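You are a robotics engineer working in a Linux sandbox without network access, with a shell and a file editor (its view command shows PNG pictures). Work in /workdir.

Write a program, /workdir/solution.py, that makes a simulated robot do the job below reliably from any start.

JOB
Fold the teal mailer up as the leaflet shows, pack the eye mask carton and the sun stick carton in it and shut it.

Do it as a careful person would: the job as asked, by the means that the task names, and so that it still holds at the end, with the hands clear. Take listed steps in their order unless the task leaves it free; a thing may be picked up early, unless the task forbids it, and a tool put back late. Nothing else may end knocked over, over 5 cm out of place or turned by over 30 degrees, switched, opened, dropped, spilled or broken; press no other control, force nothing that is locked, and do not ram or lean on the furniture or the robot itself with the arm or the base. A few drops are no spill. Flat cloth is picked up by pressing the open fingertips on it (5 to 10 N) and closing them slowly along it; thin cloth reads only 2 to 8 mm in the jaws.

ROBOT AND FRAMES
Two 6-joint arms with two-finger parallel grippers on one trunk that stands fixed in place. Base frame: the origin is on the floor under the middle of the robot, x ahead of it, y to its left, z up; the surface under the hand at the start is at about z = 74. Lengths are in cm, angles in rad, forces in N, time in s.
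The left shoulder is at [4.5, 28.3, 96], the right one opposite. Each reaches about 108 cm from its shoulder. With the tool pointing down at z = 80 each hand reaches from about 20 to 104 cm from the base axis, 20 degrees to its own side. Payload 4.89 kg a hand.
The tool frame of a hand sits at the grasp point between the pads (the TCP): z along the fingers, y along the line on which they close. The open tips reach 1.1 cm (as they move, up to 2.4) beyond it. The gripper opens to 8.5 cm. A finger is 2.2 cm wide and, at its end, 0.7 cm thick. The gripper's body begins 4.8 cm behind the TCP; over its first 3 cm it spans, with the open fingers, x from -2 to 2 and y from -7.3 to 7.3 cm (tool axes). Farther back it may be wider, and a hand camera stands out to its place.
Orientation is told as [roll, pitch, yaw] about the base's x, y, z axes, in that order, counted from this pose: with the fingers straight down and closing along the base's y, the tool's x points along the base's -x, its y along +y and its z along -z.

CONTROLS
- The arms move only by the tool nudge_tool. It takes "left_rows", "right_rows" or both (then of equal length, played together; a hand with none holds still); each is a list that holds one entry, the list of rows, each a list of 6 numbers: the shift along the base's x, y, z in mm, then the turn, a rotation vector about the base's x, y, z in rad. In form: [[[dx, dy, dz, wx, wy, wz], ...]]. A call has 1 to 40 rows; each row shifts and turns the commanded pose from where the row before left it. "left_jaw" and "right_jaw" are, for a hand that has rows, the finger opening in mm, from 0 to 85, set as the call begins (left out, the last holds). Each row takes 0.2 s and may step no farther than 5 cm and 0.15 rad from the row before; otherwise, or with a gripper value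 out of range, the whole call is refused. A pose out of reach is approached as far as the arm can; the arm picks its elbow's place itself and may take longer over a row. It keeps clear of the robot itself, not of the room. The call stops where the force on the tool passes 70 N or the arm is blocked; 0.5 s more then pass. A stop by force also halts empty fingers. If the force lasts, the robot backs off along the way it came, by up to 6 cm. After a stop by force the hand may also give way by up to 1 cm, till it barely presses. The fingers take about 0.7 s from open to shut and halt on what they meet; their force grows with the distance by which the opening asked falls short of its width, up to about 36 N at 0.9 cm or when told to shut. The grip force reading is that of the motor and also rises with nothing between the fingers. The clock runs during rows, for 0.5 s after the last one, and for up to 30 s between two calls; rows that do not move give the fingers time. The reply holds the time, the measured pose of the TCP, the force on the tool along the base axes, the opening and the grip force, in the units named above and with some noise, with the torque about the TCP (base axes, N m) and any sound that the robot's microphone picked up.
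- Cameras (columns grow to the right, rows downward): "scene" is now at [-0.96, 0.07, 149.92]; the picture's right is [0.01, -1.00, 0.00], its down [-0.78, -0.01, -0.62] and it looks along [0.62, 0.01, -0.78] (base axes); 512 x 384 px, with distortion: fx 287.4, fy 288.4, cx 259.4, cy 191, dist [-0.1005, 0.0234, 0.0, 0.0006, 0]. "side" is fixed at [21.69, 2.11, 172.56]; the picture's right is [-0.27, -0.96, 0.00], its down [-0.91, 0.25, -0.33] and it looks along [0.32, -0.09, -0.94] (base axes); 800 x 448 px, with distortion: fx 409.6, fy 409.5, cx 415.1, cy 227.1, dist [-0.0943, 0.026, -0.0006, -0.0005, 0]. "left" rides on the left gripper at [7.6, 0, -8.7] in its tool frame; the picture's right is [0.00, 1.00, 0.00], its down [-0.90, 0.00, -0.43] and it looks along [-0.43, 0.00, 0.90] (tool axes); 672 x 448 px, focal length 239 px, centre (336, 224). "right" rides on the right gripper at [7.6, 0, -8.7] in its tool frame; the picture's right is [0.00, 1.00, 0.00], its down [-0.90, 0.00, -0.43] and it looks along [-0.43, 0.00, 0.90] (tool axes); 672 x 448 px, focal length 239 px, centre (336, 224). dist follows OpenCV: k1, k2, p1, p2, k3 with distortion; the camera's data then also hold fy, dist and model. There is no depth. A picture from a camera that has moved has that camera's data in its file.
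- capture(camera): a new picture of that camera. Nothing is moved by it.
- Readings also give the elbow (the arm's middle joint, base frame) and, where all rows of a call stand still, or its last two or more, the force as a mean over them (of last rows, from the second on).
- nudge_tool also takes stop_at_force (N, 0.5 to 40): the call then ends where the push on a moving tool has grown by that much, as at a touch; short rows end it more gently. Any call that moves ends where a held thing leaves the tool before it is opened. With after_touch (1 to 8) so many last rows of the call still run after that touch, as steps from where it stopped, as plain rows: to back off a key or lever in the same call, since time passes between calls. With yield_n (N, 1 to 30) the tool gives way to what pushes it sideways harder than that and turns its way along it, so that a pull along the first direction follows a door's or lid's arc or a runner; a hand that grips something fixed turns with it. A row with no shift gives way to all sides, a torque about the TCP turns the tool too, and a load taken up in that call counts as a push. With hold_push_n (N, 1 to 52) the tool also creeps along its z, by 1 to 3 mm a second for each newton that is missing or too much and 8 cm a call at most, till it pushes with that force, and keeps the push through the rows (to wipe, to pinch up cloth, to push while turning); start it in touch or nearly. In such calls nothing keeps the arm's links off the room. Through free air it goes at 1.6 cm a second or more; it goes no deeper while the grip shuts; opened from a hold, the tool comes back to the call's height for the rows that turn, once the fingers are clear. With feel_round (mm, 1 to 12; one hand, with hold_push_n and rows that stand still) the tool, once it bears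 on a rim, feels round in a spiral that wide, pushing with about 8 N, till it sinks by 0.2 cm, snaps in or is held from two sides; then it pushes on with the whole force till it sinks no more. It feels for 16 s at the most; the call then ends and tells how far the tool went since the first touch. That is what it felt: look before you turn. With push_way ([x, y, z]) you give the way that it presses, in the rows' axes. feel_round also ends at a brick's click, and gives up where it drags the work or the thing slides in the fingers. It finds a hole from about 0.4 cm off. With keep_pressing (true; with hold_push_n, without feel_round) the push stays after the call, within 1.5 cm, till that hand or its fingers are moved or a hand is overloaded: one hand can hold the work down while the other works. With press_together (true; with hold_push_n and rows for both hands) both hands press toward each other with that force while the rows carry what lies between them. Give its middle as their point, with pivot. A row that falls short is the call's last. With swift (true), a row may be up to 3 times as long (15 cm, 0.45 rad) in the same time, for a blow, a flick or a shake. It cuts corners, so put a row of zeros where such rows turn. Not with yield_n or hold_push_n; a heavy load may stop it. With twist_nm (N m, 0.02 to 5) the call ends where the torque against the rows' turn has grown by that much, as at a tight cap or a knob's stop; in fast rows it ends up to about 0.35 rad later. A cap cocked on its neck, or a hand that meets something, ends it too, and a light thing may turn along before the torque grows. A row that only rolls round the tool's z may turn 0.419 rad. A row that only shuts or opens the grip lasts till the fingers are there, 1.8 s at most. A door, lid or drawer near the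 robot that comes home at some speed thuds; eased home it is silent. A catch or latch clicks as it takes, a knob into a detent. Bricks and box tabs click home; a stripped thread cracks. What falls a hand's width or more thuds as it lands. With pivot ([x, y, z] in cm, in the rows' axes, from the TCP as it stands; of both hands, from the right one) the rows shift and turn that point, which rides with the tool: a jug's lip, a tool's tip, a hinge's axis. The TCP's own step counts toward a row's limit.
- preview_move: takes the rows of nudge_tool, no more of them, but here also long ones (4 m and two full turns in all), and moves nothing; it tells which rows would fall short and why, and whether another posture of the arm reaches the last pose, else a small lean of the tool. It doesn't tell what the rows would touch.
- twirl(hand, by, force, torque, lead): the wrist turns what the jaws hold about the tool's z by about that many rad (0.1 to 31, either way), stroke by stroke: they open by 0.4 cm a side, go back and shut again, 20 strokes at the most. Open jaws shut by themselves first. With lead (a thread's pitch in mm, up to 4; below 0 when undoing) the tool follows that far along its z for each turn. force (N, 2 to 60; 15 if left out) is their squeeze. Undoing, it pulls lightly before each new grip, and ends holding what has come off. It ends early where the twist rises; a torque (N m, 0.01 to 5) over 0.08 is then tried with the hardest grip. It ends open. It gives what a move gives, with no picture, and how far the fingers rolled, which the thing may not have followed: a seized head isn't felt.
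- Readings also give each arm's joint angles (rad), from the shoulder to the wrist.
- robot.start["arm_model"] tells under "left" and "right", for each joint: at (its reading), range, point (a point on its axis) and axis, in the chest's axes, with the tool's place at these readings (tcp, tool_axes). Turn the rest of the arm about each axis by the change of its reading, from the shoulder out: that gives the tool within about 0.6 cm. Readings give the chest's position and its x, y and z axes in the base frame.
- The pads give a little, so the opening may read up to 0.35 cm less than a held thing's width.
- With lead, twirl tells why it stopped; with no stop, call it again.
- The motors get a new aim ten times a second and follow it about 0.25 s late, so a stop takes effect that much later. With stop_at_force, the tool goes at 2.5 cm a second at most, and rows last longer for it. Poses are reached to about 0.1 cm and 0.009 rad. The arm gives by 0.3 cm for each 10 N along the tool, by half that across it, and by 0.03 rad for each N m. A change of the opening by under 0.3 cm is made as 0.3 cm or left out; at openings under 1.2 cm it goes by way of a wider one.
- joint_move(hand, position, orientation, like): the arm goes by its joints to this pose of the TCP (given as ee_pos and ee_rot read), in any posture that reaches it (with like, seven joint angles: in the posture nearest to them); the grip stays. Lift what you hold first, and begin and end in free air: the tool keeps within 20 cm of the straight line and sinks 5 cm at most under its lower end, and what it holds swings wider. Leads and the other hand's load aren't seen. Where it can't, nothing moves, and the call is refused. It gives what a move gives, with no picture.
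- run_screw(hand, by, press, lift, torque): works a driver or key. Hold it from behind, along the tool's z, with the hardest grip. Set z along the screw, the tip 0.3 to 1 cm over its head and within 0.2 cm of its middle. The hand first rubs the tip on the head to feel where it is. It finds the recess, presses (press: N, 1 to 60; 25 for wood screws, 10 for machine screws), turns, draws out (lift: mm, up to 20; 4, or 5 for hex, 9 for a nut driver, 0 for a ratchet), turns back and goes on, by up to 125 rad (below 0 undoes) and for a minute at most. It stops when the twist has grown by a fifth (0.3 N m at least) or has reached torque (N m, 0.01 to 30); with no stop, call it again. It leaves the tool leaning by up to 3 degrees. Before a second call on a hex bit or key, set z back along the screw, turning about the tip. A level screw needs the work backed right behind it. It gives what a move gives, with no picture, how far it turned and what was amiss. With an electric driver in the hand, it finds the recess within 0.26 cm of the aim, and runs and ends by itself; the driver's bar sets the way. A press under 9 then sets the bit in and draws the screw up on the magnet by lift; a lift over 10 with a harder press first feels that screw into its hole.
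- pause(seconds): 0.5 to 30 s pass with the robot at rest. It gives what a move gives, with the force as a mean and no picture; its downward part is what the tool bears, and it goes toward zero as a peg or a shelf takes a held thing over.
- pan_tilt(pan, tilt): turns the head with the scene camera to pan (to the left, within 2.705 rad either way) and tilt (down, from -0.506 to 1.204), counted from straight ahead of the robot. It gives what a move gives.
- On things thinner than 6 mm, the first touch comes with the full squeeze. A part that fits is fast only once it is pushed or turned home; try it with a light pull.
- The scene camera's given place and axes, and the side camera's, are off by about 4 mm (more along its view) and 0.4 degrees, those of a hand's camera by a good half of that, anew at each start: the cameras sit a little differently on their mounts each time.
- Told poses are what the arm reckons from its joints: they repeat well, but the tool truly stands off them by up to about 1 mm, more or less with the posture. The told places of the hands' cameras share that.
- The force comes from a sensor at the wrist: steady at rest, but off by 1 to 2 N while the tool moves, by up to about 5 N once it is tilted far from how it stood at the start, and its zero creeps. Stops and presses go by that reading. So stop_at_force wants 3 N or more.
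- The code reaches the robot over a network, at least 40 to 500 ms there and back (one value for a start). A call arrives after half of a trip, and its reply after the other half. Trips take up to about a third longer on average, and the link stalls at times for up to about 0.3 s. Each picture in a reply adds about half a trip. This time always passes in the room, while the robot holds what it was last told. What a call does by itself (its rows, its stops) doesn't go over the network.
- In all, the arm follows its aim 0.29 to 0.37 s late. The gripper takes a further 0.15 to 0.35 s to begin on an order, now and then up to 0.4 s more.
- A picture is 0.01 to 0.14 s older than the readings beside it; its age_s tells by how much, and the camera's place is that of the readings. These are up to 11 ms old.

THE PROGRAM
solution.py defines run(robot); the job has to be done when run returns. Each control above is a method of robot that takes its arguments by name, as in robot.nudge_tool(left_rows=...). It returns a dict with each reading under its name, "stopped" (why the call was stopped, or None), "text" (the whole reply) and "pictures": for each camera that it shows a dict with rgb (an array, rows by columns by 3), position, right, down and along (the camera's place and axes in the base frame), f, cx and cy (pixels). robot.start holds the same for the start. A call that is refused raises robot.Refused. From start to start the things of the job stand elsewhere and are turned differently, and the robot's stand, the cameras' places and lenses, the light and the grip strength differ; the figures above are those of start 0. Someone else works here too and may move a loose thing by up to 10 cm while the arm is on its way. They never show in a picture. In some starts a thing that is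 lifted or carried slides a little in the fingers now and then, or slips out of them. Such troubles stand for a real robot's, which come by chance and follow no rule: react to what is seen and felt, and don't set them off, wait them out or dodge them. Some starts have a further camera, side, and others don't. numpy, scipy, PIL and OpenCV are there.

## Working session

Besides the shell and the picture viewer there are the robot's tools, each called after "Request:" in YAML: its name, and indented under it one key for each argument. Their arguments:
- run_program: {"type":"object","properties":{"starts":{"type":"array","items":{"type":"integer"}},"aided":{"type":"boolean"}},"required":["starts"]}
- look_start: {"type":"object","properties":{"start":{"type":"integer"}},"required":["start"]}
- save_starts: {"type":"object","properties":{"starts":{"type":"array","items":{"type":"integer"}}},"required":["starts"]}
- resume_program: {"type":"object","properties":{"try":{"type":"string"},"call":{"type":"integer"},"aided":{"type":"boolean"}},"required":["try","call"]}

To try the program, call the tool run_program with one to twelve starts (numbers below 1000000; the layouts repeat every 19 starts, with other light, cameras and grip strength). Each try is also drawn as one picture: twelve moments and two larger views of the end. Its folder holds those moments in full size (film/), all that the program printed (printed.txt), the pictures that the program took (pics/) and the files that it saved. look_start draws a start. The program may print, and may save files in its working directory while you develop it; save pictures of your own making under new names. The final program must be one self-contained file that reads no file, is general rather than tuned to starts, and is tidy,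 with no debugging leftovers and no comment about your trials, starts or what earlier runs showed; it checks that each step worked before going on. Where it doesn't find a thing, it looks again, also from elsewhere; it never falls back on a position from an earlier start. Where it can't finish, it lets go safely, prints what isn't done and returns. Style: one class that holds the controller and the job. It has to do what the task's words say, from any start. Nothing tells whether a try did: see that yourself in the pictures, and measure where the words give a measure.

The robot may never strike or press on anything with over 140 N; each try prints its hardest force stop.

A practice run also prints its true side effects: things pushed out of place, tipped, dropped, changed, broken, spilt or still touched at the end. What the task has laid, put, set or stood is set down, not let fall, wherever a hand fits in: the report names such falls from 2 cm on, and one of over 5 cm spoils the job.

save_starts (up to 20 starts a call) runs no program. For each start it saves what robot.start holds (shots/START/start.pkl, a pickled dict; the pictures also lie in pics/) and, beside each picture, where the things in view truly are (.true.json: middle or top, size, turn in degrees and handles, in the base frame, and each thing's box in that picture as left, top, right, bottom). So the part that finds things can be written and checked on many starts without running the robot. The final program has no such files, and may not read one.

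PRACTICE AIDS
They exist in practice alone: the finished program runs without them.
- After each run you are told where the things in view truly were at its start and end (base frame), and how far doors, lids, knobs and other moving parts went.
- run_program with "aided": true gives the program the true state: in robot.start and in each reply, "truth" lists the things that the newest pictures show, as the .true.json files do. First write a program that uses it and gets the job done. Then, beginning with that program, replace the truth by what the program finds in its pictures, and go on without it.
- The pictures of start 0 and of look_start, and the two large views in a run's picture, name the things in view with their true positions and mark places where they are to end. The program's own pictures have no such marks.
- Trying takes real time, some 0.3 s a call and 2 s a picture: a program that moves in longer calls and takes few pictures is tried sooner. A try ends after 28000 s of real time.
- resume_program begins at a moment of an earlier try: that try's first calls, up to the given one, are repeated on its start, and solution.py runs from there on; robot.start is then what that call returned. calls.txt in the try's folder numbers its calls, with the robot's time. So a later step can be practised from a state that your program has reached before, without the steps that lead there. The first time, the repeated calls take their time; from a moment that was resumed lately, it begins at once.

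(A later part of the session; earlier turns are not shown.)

```bash
cd /workdir; ls; wc -l *.py
```

```text
__pycache__
core.py
e1.py
f.sh
kin.py
lib0.py
lib1.py
lsim.py
mont.py
pics
runs
shots
solution.py
start0
steps.py
t1.py
t2.py
t3.py
t4.py
t5.py
t6.py
tab.py
tab2.py
v
vis.py
   98 core.py
   10 e1.py
   29 kin.py
   48 lib0.py
   29 lib1.py
  190 lsim.py
    9 mont.py
    6 solution.py
  195 steps.py
   11 t1.py
    6 t2.py
    6 t3.py
    8 t4.py
    3 t5.py
    3 t6.py
   21 tab.py
   10 tab2.py
   23 vis.py
  705 total
```

```bash
cd /workdir; cat core.py; cat steps.py
```

```text
import math, re
import numpy as np
import cv2
from scipy.spatial.transform import Rotation
np.set_printoptions(precision=2, suppress=True, linewidth=200)
X, Y, Z = np.eye(3)
DOWN = np.diag([-1., 1., -1.])
HANDS = {-1: 'left', 1: 'right'}
SHORT={'teal mailer '+a:b for a,b in [('front wall','F'),('back wall','B'),('lid','lid'),('tuck flap','tuck'),('right outer wall','Ro'),('right wall top','Rt'),('right inner wall','Ri'),('left outer wall','Lo'),('left wall top','Lt'),('left inner wall','Li'),('right front ear','RFe'),('left front ear','LFe'),('right back ear','RBe'),('left back ear','LBe'),('right lid wing','Rw'),('left lid wing','Lw')]}
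def sin(a): return math.sin(math.radians(a))
def cos(a): return math.cos(math.radians(a))
def unit(v):
    v = np.array(v, float); return v / np.linalg.norm(v)
def turn(axis, deg): return Rotation.from_rotvec(unit(axis) * math.radians(deg)).as_matrix()
def tool(z, cam):
    z = unit(z); x = np.array(cam, float); x = unit(x - z * (x @ z)); return np.stack([x, np.cross(z, x), z], 1)
def lean(tilt, toward, cam=None):
    """tool leaning by tilt toward azimuth (0=+X, 90=+Y); camera at azimuth cam (default: on top)"""
    cam = toward + 180 if cam is None else cam
    return turn([-sin(toward), cos(toward), 0], tilt) @ tool(-Z, [cos(cam), sin(cam), 0])
def bulge(R, n):
    return 1.1 * abs(R[:, 0] @ n) + .7 * abs(R[:, 1] @ n)
def blend(a, b, t):
    return Rotation.from_rotvec(Rotation.from_matrix(b @ a.T).as_rotvec() * t).as_matrix() @ a
class Core:
    def __init__(s, robot):
        s.robot = robot; s.now = robot.start; s.T = {}; s.note(robot.start)
        s.aim = {k: s.pose(k) for k in HANDS}
        s.origin = np.array([0, 0, 74.]); s.axes = turn(Z, -90); s.local = type(robot).__name__ == 'Sim'
    def note(s, rep):
        if 'left_ee_pos' in rep: s.now = rep
        for k in rep.get('truth') or []: s.T[k['name']] = k
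        return rep
    def pose(s, k):
        h = HANDS[k]
        return np.array(s.now[h + '_ee_pos'], float), Rotation.from_euler('xyz', s.now[h + '_ee_rot']).as_matrix() @ DOWN
    def at(s, p, R, reach=2.4):
        return s.origin + s.axes @ (np.array(p, float) - R[:, 2] * reach), s.axes @ R
    def tip(s, k, reach=2.4):
        p, R = s.pose(k); return s.axes.T @ (p + R[:, 2] * reach - s.origin)
    def force(s, k):
        h = HANDS[k]; return s.axes.T @ np.array(s.now.get(h + '_mean force', s.now[h + '_force']))
    def width(s, k): return s.now[HANDS[k] + '_width']
    def split(s, k, R):
        """an orientation as a lean from straight down and a roll within this wrist's range"""
        axis = np.cross(-Z, R[:, 2]); tilt = axis / np.sinc(math.acos(np.clip(-R[2, 2], -1, 1)) / math.pi)
        x = cv2.Rodrigues(-tilt)[0] @ R[:, 0]; low = math.radians(20 * k - 180)
        return np.r_[tilt, (math.atan2(-x[1], -x[0]) - low) % math.tau + low]
    def move(s, paths, jaws={}, step=4.5, swing=.13, **options):
        poses = {k: [s.aim[k]] for k in paths}
        for i in range(max(map(len, paths.values()))):
            legs = {k: (poses[k][-1], path[min(i, len(path) - 1)]) for k, path in paths.items()}
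            legs = {k: (np.r_[a[0], s.split(k, a[1])], np.r_[b[0], s.split(k, b[1])]) for k, (a, b) in legs.items()}
            n = max(1, *(math.ceil(max(np.linalg.norm((b - a)[:3]) / step, 1.05 * np.linalg.norm((b - a)[3:]) / swing)) for a, b in legs.values()))
            for k, (a, b) in legs.items():
                poses[k] += [(q[:3], cv2.Rodrigues(q[3:6])[0] @ turn(Z, math.degrees(q[6])) @ DOWN) for q in np.linspace(a, b, n + 1)[1:]]
        rows = {k: [[*((b[0] - a[0]) * 10).tolist(), *Rotation.from_matrix(b[1] @ a[1].T).as_rotvec().tolist()] for a, b in zip(p, p[1:])] for k, p in poses.items()}
        for i in range(0, len(rows[k]), 40):
            rep = s.note(s.robot.nudge_tool(**{HANDS[k] + '_rows': [r[i:i + 40]] for k, r in rows.items()}, **{HANDS[k] + '_jaw': w * 10 for k, w in jaws.items()}, **options))
            short = [l for l in rep['text'].split('\n') if 'out of reach' in l]
            snd = [l for l in rep['text'].split('\n') if 'click' in l or 'sound' in l or 'heard' in l]
            if snd: print('SOUND', snd)
            if short: print('SHORT', short[0][:200])
            if rep['stopped']:
                print('STOP', rep['stopped'][:90])
                before = s.aim; s.aim = {k: s.pose(k) for k in HANDS}
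                if 'held thing' in rep['stopped'] and not getattr(s, 'carrying', 0):
                    row = i + int(re.search(r'row (\d+)', rep['stopped'])[1])
                    return s.move({k: poses[k][row:] if k in paths else [before[k]] for k in HANDS}, jaws, step, swing, **options)
                if not options.get('stop_at_force'): raise SystemExit
                return False
            for k in paths: s.aim[k] = s.pose(k) if any(HANDS[k] + ' hand' in l for l in short) else poses[k][i:i + 41][-1]
        return True
    def go(s, k, *pts, jaw=None, reach=2.4, **options):
        return s.move({k: [s.at(p, R, reach) for p, R in pts]}, {} if jaw is None else {k: jaw}, **options)
    def both(s, left, right, jaws={}, reach=2.4, **options):
        return s.move({k: [s.at(p, R, reach) for p, R in pts] for k, pts in ((-1, left), (1, right))}, jaws, **options)
    def jaw(s, k, w): return s.move({k: [s.aim[k]] * 4}, {k: w})
    def wait(s, t): s.note(s.robot.pause(seconds=t))
    def cur(s, k, reach=2.4):
        p, R = s.aim[k]; return s.axes.T @ (p + R[:, 2] * reach - s.origin), s.axes.T @ R
    def shift(s, k, d, **o):
        p, R = s.cur(k); return s.go(k, (p + d, R), **o)
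    # dev
    def sync(s): s.aim = {k: s.pose(k) for k in HANDS}
    def frame(s):
        if not s.local: s.note(s.robot.capture(camera='side'))
        m = s.T['teal mailer']; s.origin = np.array([*m['centre'][:2], 74.]); s.axes = turn(Z, m['yaw'])
    def show(s, tag='', cams=('side',), views=((-60, 25),), **kw):
        if s.local:
            s.robot.report(tag)
            for az, el in views: s.robot.render(az, el, tag=tag, **{'span': 44, **kw})
            return
        T = {}
        for c in cams:
            for k in s.note(s.robot.capture(camera=c)).get('truth', []): T[k['name']] = k
        m = T.get('teal mailer', {})
        print('##', tag, 't%.0f' % s.now['clock'], m.get('centre'), m.get('yaw'), m.get('tilt'), ' '.join('%s=%.0f' % (v, T[k]['now']) for k, v in SHORT.items() if k in T and abs(T[k]['now']) > 1.5), '| F', s.force(-1).round(0), s.force(1).round(0))
from core import *
EDGE={0:38,1:48,2:43,3:38,4:48,5:53,6:48,7:48,8:43,9:58,10:43,11:38,12:53,13:38,14:43,15:53,16:53,17:53,18:48}
def wrap(a): return (a + 180) % 360 - 180
def reach_at(w): return 5.75 * math.sqrt(1 - ((w / 2 - .55) / 5.75) ** 2) - 3.3
class Steps(Core):
    def on(s, p, R, n=Z, gap=0):
        return np.array(p, float) + n * (bulge(R, n) + gap), R
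    def park(s, k, name, w, to):
        t = s.T[name]; p = np.array([*t['centre'][:2], 74 + reach_at(w) + .4]); a = (t['yaw'] + 90) % 180 - 90
        R = turn(Z, a) @ DOWN; q = np.array([*to, p[2]])
        s.move({k: [(p + 9 * Z, R), (p + 3 * Z, R)]}, {k: 8.5}); s.move({k: [(p, R)]}, step=1.5); s.jaw(k, w - .5)
        s.move({k: [(p + .8 * Z, R), (q + .8 * Z, DOWN)]}, step=3); s.move({k: [(q, DOWN)]}, step=.4); s.jaw(k, 8); s.move({k: [(q + 14 * Z, DOWN)]})
    def stroke(s, corners, poses):
        """corners: {hand:(x,y)}; poses: list of (origin xy, yaw)"""
        def fingers(o, yaw, out, z):
            s.origin = np.array([*o, 74.]); s.axes = turn(Z, yaw)
            return {k: s.at([c[0] + np.sign(c[0]) * (bulge(R[k], X) + out), c[1] + np.sign(c[1]) * (bulge(R[k], Y) + out), z], R[k]) for k, c in corners.items()}
        mid = (poses[0][1] + poses[-1][1]) / 2
        R = {k: lean(0, 0, 90 * round((180 - mid) / 90)) for k in corners}
        def run(L, **o): s.move({k: [f[k] for f in L] for k in corners}, **o)
        run([fingers(*poses[0], 1.2, 12), fingers(*poses[0], 1.2, 2.5)], jaws={-1: 0, 1: 0})
        run([fingers(*poses[0], 1.2, -.1)], step=.8); s.show('down')
        run([fingers(*poses[0], .08, -.1)], step=.5)
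        run([fingers(*p, .08, -.1) for p in poses[1:]], step=1.5, swing=.09); s.show('moved')
        run([fingers(*poses[-1], .5, .1), fingers(*poses[-1], .7, 3)], step=1); run([fingers(*poses[-1], .7, 12)])
    def lever(s, edge, n, R, depth, gap=0):
        """fingers against the face with outer normal n of a flap, reaching depth past its edge point"""
        z = R[:, 2]; along = z @ n
        if along > 0: return s.on(edge + z * depth, R, unit(n - z * along), .15 + gap)
        return s.on(edge + unit(z - n * along) * depth, R, n, .15 + gap)
    def plate(s, a, x, r, R, depth, gap=0, e=1):
        return s.lever(np.array([x, e * (4.9 + r * cos(a)), .15 + r * sin(a)]), np.array([0, e * sin(a), -cos(a)]), R, depth, gap)
    E = -1.5
    def opened(s, p, Q, w): return np.array(p) + Q[:, 2] * (2.42 - reach_at(w)), Q
    def back_wall(s):
        H = lean(15, 180, 0); R = lean(50, 25)
        def rock(a, z): return s.opened(np.array([-1, s.E, 0]) + turn(X, a) @ Z * (.3 + .28 + z), turn(X, a) @ H, 4.6)
        p = s.plate(25, 7.7, 18.3, R, 3.2)[0]
        s.both([((-8, s.E, 12), H), rock(0, 1.5)], [((14, 22.3, 12), lean(10, 0, 230)), (p + [6, 2.5, 0], R)], {-1: 4.6, 1: 0})
        s.both([rock(0, -.6), rock(20, -.6)], [(p + [5, 2, -2], R)], step=.7, swing=.07); s.show('seesaw', views=((-20, 10),), at=(0, 8, 4), span=55)
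        s.go(1, (p - 2 * Z, R), (p, R), step=2)
        s.go(-1, rock(10, -.8), rock(-1.5, -1.2), step=.5, swing=.06); s.show('hold', views=((20, 10),), at=(0, 8, 4), span=55)
        s.go(1, *[s.plate(a, 7.7, 18, R, 3.2) for a in range(30, 81, 10)], step=3); s.show('80')
        s.go(1, *[s.plate(a, 7.7, 18, R, 3.2) for a in (60, 45, 28)], s.plate(28, 17, 20, R, 3.2), step=3)
        s.shift(-1, 3.5 * Z); s.show('rel')
    def front_wall(s):
        R = lean(28, 270, 270); H = lean(25, 170, 260)
        s.both([s.on((-2.5, 2.3, 1.5), H)], [((24, 0, 18), lean(10, 0, 270)), ((12, -13.5, 8), R)], {-1: 0})
        s.both([s.on((-2.5, 2.3, -1.1), H)], [((2.5, -13.5, -1.5), R)], step=3)
        s.go(1, s.plate(0, 2.5, 5.92, R, 1.7, .3, -1), *[s.plate(a, 2.5, 5.92, R, np.interp(a, [90, 140], [1.7, 1.3]), 0, -1) for a in range(10, 141, 10)], s.plate(140, 2.5, 5.92, R, 1.3, -.5, -1), step=1.5); s.show('F140')
        s.wait(6)
        s.go(1, *[s.plate(a, 2.5, 5.92, R, 1.5, 0, -1) for a in (120, 95, 65)], ((8, -10, 9), R), step=2)
        s.shift(-1, 9 * Z); s.show('rel')
    def back_over(s):
        H = lean(20, 180, 180); R = lean(50, 25); V = lean(20, 50, 250)
        s.both([((-14, 1.6, 9), H), s.opened((-16.5, 1.6, 5), H, 4.6), s.opened((-16.5, 1.6, 1.5), H, 4.6)], [((24, 5, 18), lean(10, 0, 250)), s.plate(26, 17, 20, R, 3.2)], {-1: 4.6})
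        s.go(-1, s.opened((-16.5, 1.6, -.35), H, 4.6), step=.6); s.go(1, s.plate(26, 7.7, 18, R, 3.2), step=2.5); s.show('flap')
        s.go(1, *[s.plate(a, 7.7, 18, R, 3.2) for a in range(40, 111, 10)], s.plate(122, 6, 15, blend(R, V, .4), 2), s.plate(130, 3, 10, blend(R, V, .8), 1), s.plate(135, 0, 6, V, .5), s.plate(140, -1, 5.5, V, .5, -.3), step=3); s.show('140')
        s.wait(6)
        s.go(1, s.plate(130, 3, 10, blend(R, V, .8), 1), s.plate(115, 6, 15, blend(R, V, .5), 2), *[s.plate(a, 7.7, 18, R, 3.2) for a in (100, 85, 72)], s.plate(72, 19, 20, R, 3.2), step=3)
        s.shift(-1, 11 * Z); s.show('rel')
    def az(s, k, a): return a if k > 0 else 180 - a
    def hold(s, k):
        H = lean(14, s.az(k, -22), s.az(k, -45))
        s.go(k, ((k * 17, -3, 13), H), ((k * 6, -.5, 11), H), s.on((k * 3, .6, 1.5), H), jaw=0); s.go(k, s.on((k * 3, .6, -1.0), H), step=1)
    def unhold(s, k):
        H = s.cur(k)[1]
        s.go(k, s.on((k * 3, .6, 2), H), ((k * 6, -.5, 11), H), ((k * 19, -3, 13), H))
    def ear(s, k, e, f, a=83, gap=0):
        R = lean(50, s.az(k, 0), 270)
        up = np.array([0, e * cos(a), sin(a)]); m = np.array([0, -e * sin(a), cos(a)])
        u = k * X * cos(f) + m * sin(f); n = k * X * sin(f) - m * cos(f)
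        return s.on(np.array([k * 8.98, e * 4.9, .15]) + up * 1.8 + u * 3.0, R, n, .15 + gap)
    def ears(s, k, dwell=4):
        for e in (1, -1):
            p, R = s.ear(k, e, 0, gap=1.5)
            s.go(k, (p + [k * 9, 0, 7], R), (p + [k * 4, 0, .5], R), (p, R), jaw=0)
            s.go(k, *[s.ear(k, e, f) for f in range(0, 141, 20)], s.ear(k, e, 140, gap=-.7), step=1.2); s.show('ear')
            if dwell: s.wait(dwell)
            s.go(k, *[s.ear(k, e, f) for f in (115, 90, 65)], (s.ear(k, e, 65)[0] + [k * 4, 0, 2], R), step=2); s.show('rel', views=())
    def roll(s, k):
        g = 4
        def finger(x, z, tilt, w=g):
            """the inner finger's tip at (x, z)"""
            R = turn(X, 5) @ lean(tilt, s.az(k, 0), 270); out = R[:, 1] * np.sign(R[0, 1]) * k
            return s.opened(np.array([k * x, -.3, z]) + out * (w / 2 + .35), R, w)
        def push(a, r=10.3, off=1.1, w=g): return finger(9.32 + r * cos(a) + off * sin(a), .15 + r * sin(a) - off * cos(a), 32, w)
        R = lean(35, s.az(k, 0))
        def under(a, gap=0): return s.lever(np.array([k * (9.32 + 12.3 * cos(a)), -3.5, .15 + 12.3 * sin(a)]), np.array([k * sin(a), 0, -cos(a)]), R, np.interp(a, [0, 30], [1.3, 2.3]), gap)
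        p = under(0, .3)[0]
        s.go(k, (p + [k * 3, 0, 9], R), (p + [k * 2.2, 0, 0], R), jaw=0)
        s.go(k, (p, R), *[under(a) for a in range(10, 61, 10)], step=1.5); s.show('60', views=((-30, 25),))
        s.go(k, push(72, off=1.2, w=0))
        s.go(k, push(75), push(75), push(80), push(88, off=.7), step=1, jaw=g); s.show('88', views=((-30, 25),))
        s.go(k, finger(8.4, 9.8, 32), finger(7.1, 8.8, 32), finger(6.4, 7.6, 30), finger(5.9, 6, 16), step=1); s.show('over', views=((-90, 35),), span=30)
        s.go(k, finger(5.7, 3.8, 0), finger(5.8, 1.9, 0), step=.8); s.show('down', views=((-90, 50),), span=30)
        V = s.cur(k)[1]
        for w in (2.6, 1.6, .7):
            s.go(k, *[s.opened((k * (9.4 - w / 2), -.3, 1.9), V, w)] * 5, jaw=w); print(w, s.width(k)); s.show('shut%s' % w, views=())
        s.shift(k, -.7 * Z, step=.3); s.show('pulled', views=())
        s.jaw(k, 3); s.go(k, ((k * 9, -.8, 8), V)); s.go(k, *[((k * 9, -.8, 7.2), V)] * 2, jaw=0)
        s.go(k, ((k * 9, -.8, 5.75), V), step=.5); s.show('top', views=()); s.go(k, ((k * 9, -.8, 8), V))
    def let_go(s, k):
        p, V = s.cur(k); s.jaw(k, 3)
        s.go(k, (np.r_[p[:2], 8], V), ((k * 19, -3, 13), V))
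    def clamp(s, k, down=1.5):
        V = lean(5, 270, 270)
        s.go(k, s.opened((k * 9, -.7, 11), V, 3.2), s.opened((k * 9, -.4, 7), V, 3.2), jaw=3.2)
        s.go(k, s.opened((k * 9, .05, 2), V, 3.2), step=2.5)
        s.go(k, *[((k * 8.98, .05, 2), V)] * 4, jaw=0); print('w', s.width(k)); s.show('clamped', views=((-130, 30),), span=30)
        s.go(k, ((k * 8.98, .05, 2 - down), V), step=.3); s.show('upright', views=((180, 10),), span=30)
    def slide(s, dy):
        P = {k: s.cur(k) for k in HANDS}
        s.both(*[[(p + .3 * Z, R), (p + [0, dy, .3], R), (p + [0, dy, 0], R)] for p, R in P.values()], step=1.5); s.origin = s.origin + s.axes @ Y * dy
    def lid_at(s, a, x, r, R, gap=0):
        """fingertip on the inner face of the lid"""
        n = np.array([0, -cos(a), -sin(a)])
        return s.on(np.array([x, 4.9 - r * sin(a), 6.07 + r * cos(a)]), R, n, .15 + gap)
    def lid_back(s, k, angles):
        R = lean(45, s.az(k, -50), s.az(k, -50))
        s.go(k, s.lid_at(0, k * 8, 9, R, 6), s.lid_at(0, k * 3, 7, R, 1), jaw=0)
        for a in angles: s.go(k, s.lid_at(a, k * 3, 7, R), step=1.5); s.show('lid%d' % a, views=())
        s.go(k, s.lid_at(-20, k * 3, 7, R), s.lid_at(0, k * 6, 9, R, 3)); s.show('back', views=((-160, 15),))
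    def top(s, k, y=0, tilt=0, push=.55):
        V = lean(tilt, s.az(k, 0), 270) if tilt else lean(5, 270, 270)
        s.go(k, s.on((k * 9, y, 8), V), jaw=0)
        s.go(k, s.on((k * 9, y, 6.2 - push), V), step=.6); s.show('top', views=())
    def pinch(s, k, y=-1.6, tilt=15):
        V = lean(tilt, 270, 270); up = -V[:, 2]; p = np.array([k * 8.98, y, 3])
        s.go(k, s.opened(p + up * 5.5, V, 3), s.opened(p + up * 5.5, V, 3), jaw=3); s.go(k, s.opened(p, V, 3), step=2.5)
        s.jaw(k, 0); s.shift(k, -.25 * Z); s.show('pinch', views=())
    def unpinch(s, k):
        s.shift(k, .25 * Z); s.jaw(k, 3); p, V = s.cur(k); s.go(k, (p - V[:, 2] * 6.5, V))
    def wing(s, k, dwell=6):
        R = lean(62, s.az(k, 0)); g = 5
        def push(w, d=3.6, gap=0):
            n = np.array([k * sin(w), cos(w), 0]); p = np.array([k * (8.2 + d * cos(w)), 5 - d * sin(w) - .3 * cos(w), 9.3])
            Q = turn(Z, k * np.interp(w, [0, 80], [45, 0])) @ R; back = Q[:, 1] * np.sign(Q[1, 1])
            return s.opened(p + n * (1.1 * abs(Q[:, 0] @ n) + .35 * abs(back @ n) + .15 + gap) + back * (g / 2 + .35), Q, g)
        p, Q = push(0, gap=2)
        s.go(k, (p + [k * 10, -6, 5], R), (p + [k * 7, 0, 1], R), (p, Q), jaw=g)
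        s.go(k, *[push(w) for w in range(0, 61, 20)], step=1.5); s.show('w60', views=((-90, 70),), at=(k * 6, 3, 10))
        s.go(k, *[push(w) for w in (80, 100, 115)], s.opened((k * 5, 4.4, 9.3), R, g), step=1.2); s.show('w140', views=((-90, 70),), at=(k * 6, 3, 10))
        s.go(k, *[s.opened((k * 5, 4.4, 9.3), R, 1.3)] * 4, jaw=1.3); s.show('w165', views=((-90, 70),), at=(k * 6, 3, 10)); print(s.width(k))
        s.wait(dwell)
        s.go(k, *[s.opened((k * 5, 4.4, 9.3), R, 1.3)] * 3, push(115), push(95), push(70), (push(70)[0] + [k * 5, 0, 2], R), jaw=g, step=1.5); s.show('rel', views=((-90, 70),), at=(k * 6, 3, 10))
    def lid_point(s, lid, along, tuck=0, out=0):
        return np.array([0, 4.95, 6.07]) + turn(X, lid) @ Z * along + turn(X, lid + tuck) @ Z * out
    def tuck(s, k):
        R = lean(20, s.az(k, 0), s.az(k, 0))
        def grip(lid, t, r=3.2): return s.lid_point(lid, 9.45, t, r) + X * k * 2.5, turn(X, lid + t) @ R
        s.go(k, (s.cur(k)[0] * [1, 1, 0] + Z * 23, s.cur(k)[1]), s.opened(*grip(-1, 0, 8), 4), jaw=4); s.go(k, s.opened(*grip(-1, 0), 4), step=2.5); s.jaw(k, 0); s.show('tuck', views=((0, 10),), at=(0, 5, 12))
        s.go(k, *[grip(-70 * f, 108 * f) for f in np.linspace(.1, 1, 10)]); s.show('bent', views=((0, 10),), at=(0, 5, 12))
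        s.go(k, *[grip(-70 + 33 * f, 108 - 48 * f) for f in np.linspace(.25, 1, 4)]); s.jaw(k, 4)
        s.go(k, s.opened(*grip(-37, 60, 9), 4)); s.show('rel', views=((0, 10),), at=(0, 5, 12))
    def pack(s, k, name, w, y, z, depth=1.3):
        t = s.T[name]; p = np.array([*t['centre'][:2], 74 + reach_at(w) + 1.8 - depth]); a = (t['yaw'] + 90 * k + 110 - 20 * k) % 180 - 90 * k - 110 + 20 * k
        a = min((wrap(t['yaw']), wrap(t['yaw'] + 180)), key=lambda a: abs(wrap(a - 90 * k))); R = turn(Z, a) @ DOWN
        s.move({k: [(p + 20 * Z, R), (p + 3 * Z, R)]}, {k: w + 2.5}); s.move({k: [(p, R)]}, step=1.5); s.jaw(k, w - .6)
        V = lean(0, 0, s.az(k, 0))
        s.move({k: [(p + 8 * Z, R)]}); s.go(k, s.opened((k * 3, -2.5, 9.5), V, w), s.opened((0, y, 8.5), V, w)); s.go(k, s.opened((0, y, z), V, w), step=1.2); s.show('low', views=((180, 10),))
        s.jaw(k, w + .5); s.go(k, s.opened((0, y, 8), V, w), s.opened((k * 16, -4, 12), V, w)); s.show('packed', views=((-90, 50),))
    def bear(s, k, y=-1.5):
        H = lean(38, s.az(k, 0), 270); p = np.array([k * (9.25 - .53), y, 6.2 + .42])
        s.go(k, (p + [k * 6, -2, 5], H), (p + 1.2 * Z, H), jaw=0); s.go(k, (p - 1.5 * Z, H), step=.6); s.show('bear', views=((-90, 10),))
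    def shut(s, k):
        g = 4.2; x = -k * X; V = lean(0, 0, s.az(k, 0)); kw = dict(views=((0, 10),), at=(0, 2, 10), span=36)
        def outside(lid, along, tuck=0, out=0): return s.lid_point(lid, along, tuck, out) + turn(X, lid + tuck) @ Y * .15 + x
        def straddle(lid, t, r=3.2):
            b = outside(lid, 9.45, t, r); u = turn(X, lid) @ Z; h = outside(lid, 0)
            along = (b - h) @ u; a = h + u * (along - math.sqrt(g * g - np.sum((b - h - u * along) ** 2)))
            return s.opened((a + b) / 2, turn(X, math.degrees(math.atan2((a - b)[2], (a - b)[1]))) @ V, g)
        def finger(p, tilt, side):
            Q = turn(X, -tilt) @ V; return s.opened(p + turn(X, -tilt) @ Y * side, Q, g)
        def behind(lid): return finger(outside(lid, 8), 20, g / 2 + .6)
        p, Q = behind(-45)
        s.go(k, ((k * 16, 8, 24), V), (p + [0, 1, 11], Q), (p + Y, Q), jaw=g); s.show('behind', **kw)
        s.go(k, *[behind(a) for a in range(-30, 51, 20)], step=2.5); s.show('50', **kw)
        p, Q = straddle(12, 58)
        s.go(k, behind(30), behind(10), behind(0), (behind(0)[0] + [0, 0, 4], Q), (p - Q[:, 2] * 3, Q), step=2.5); s.show('over', **kw)
        s.go(k, (p, Q), straddle(25, 62), straddle(33, 70), step=1.2); s.show('33', **kw)
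        s.go(k, straddle(37, 85), straddle(41, 100), straddle(45, 109), step=.8); s.show('45', **kw)
        s.go(k, straddle(54, 110), step=.8); s.show('54', **kw)
        s.go(k, straddle(60, 110), straddle(65, 108), step=.6); s.show('65', **kw)
        def press(lid, along, tilt): return finger(outside(lid, along), tilt, -g / 2)
        s.go(k, press(66, 5.6, 0), press(70, 5.6, 22), press(78, 6, 22), step=.8); s.show('78', **kw)
        s.shift(-k, 2.5 * Z); s.shift(-k, [-k * 8, -2, 5])
        s.go(k, press(86, 7.5, 20), press(96, 8, 20), step=.5); s.show('95', **kw); s.wait(8)
        s.shift(k, 1.5 * Z, step=.4); s.shift(k, 9 * Z); s.show('shut', **kw); s.wait(5); s.show('later', views=((-60, 30),))
    def sides(s):
        s.clamp(-1); s.roll(1); s.pinch(1); s.let_go(-1); s.roll(-1); s.shift(-1, [-8, 0, 3])
        s.shift(1, [0, 6, .1], step=1.5); s.origin = s.origin + s.axes @ Y * 6; s.shift(1, -.1 * Z); s.show('slid')
    def creases(s):
        s.wing(-1); s.go(-1, ((-13, -5, 13), lean(15, 270, 270))); s.pinch(-1); s.unpinch(1); s.shift(1, [8, 0, 3]); s.wing(1); s.tuck(1)
        s.go(1, ((22, 0, 25), lean(0, 0, 0)), ((25, -5, 18), lean(0, 0, 270))); s.unpinch(-1); s.shift(-1, [-8, 0, 4])
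```

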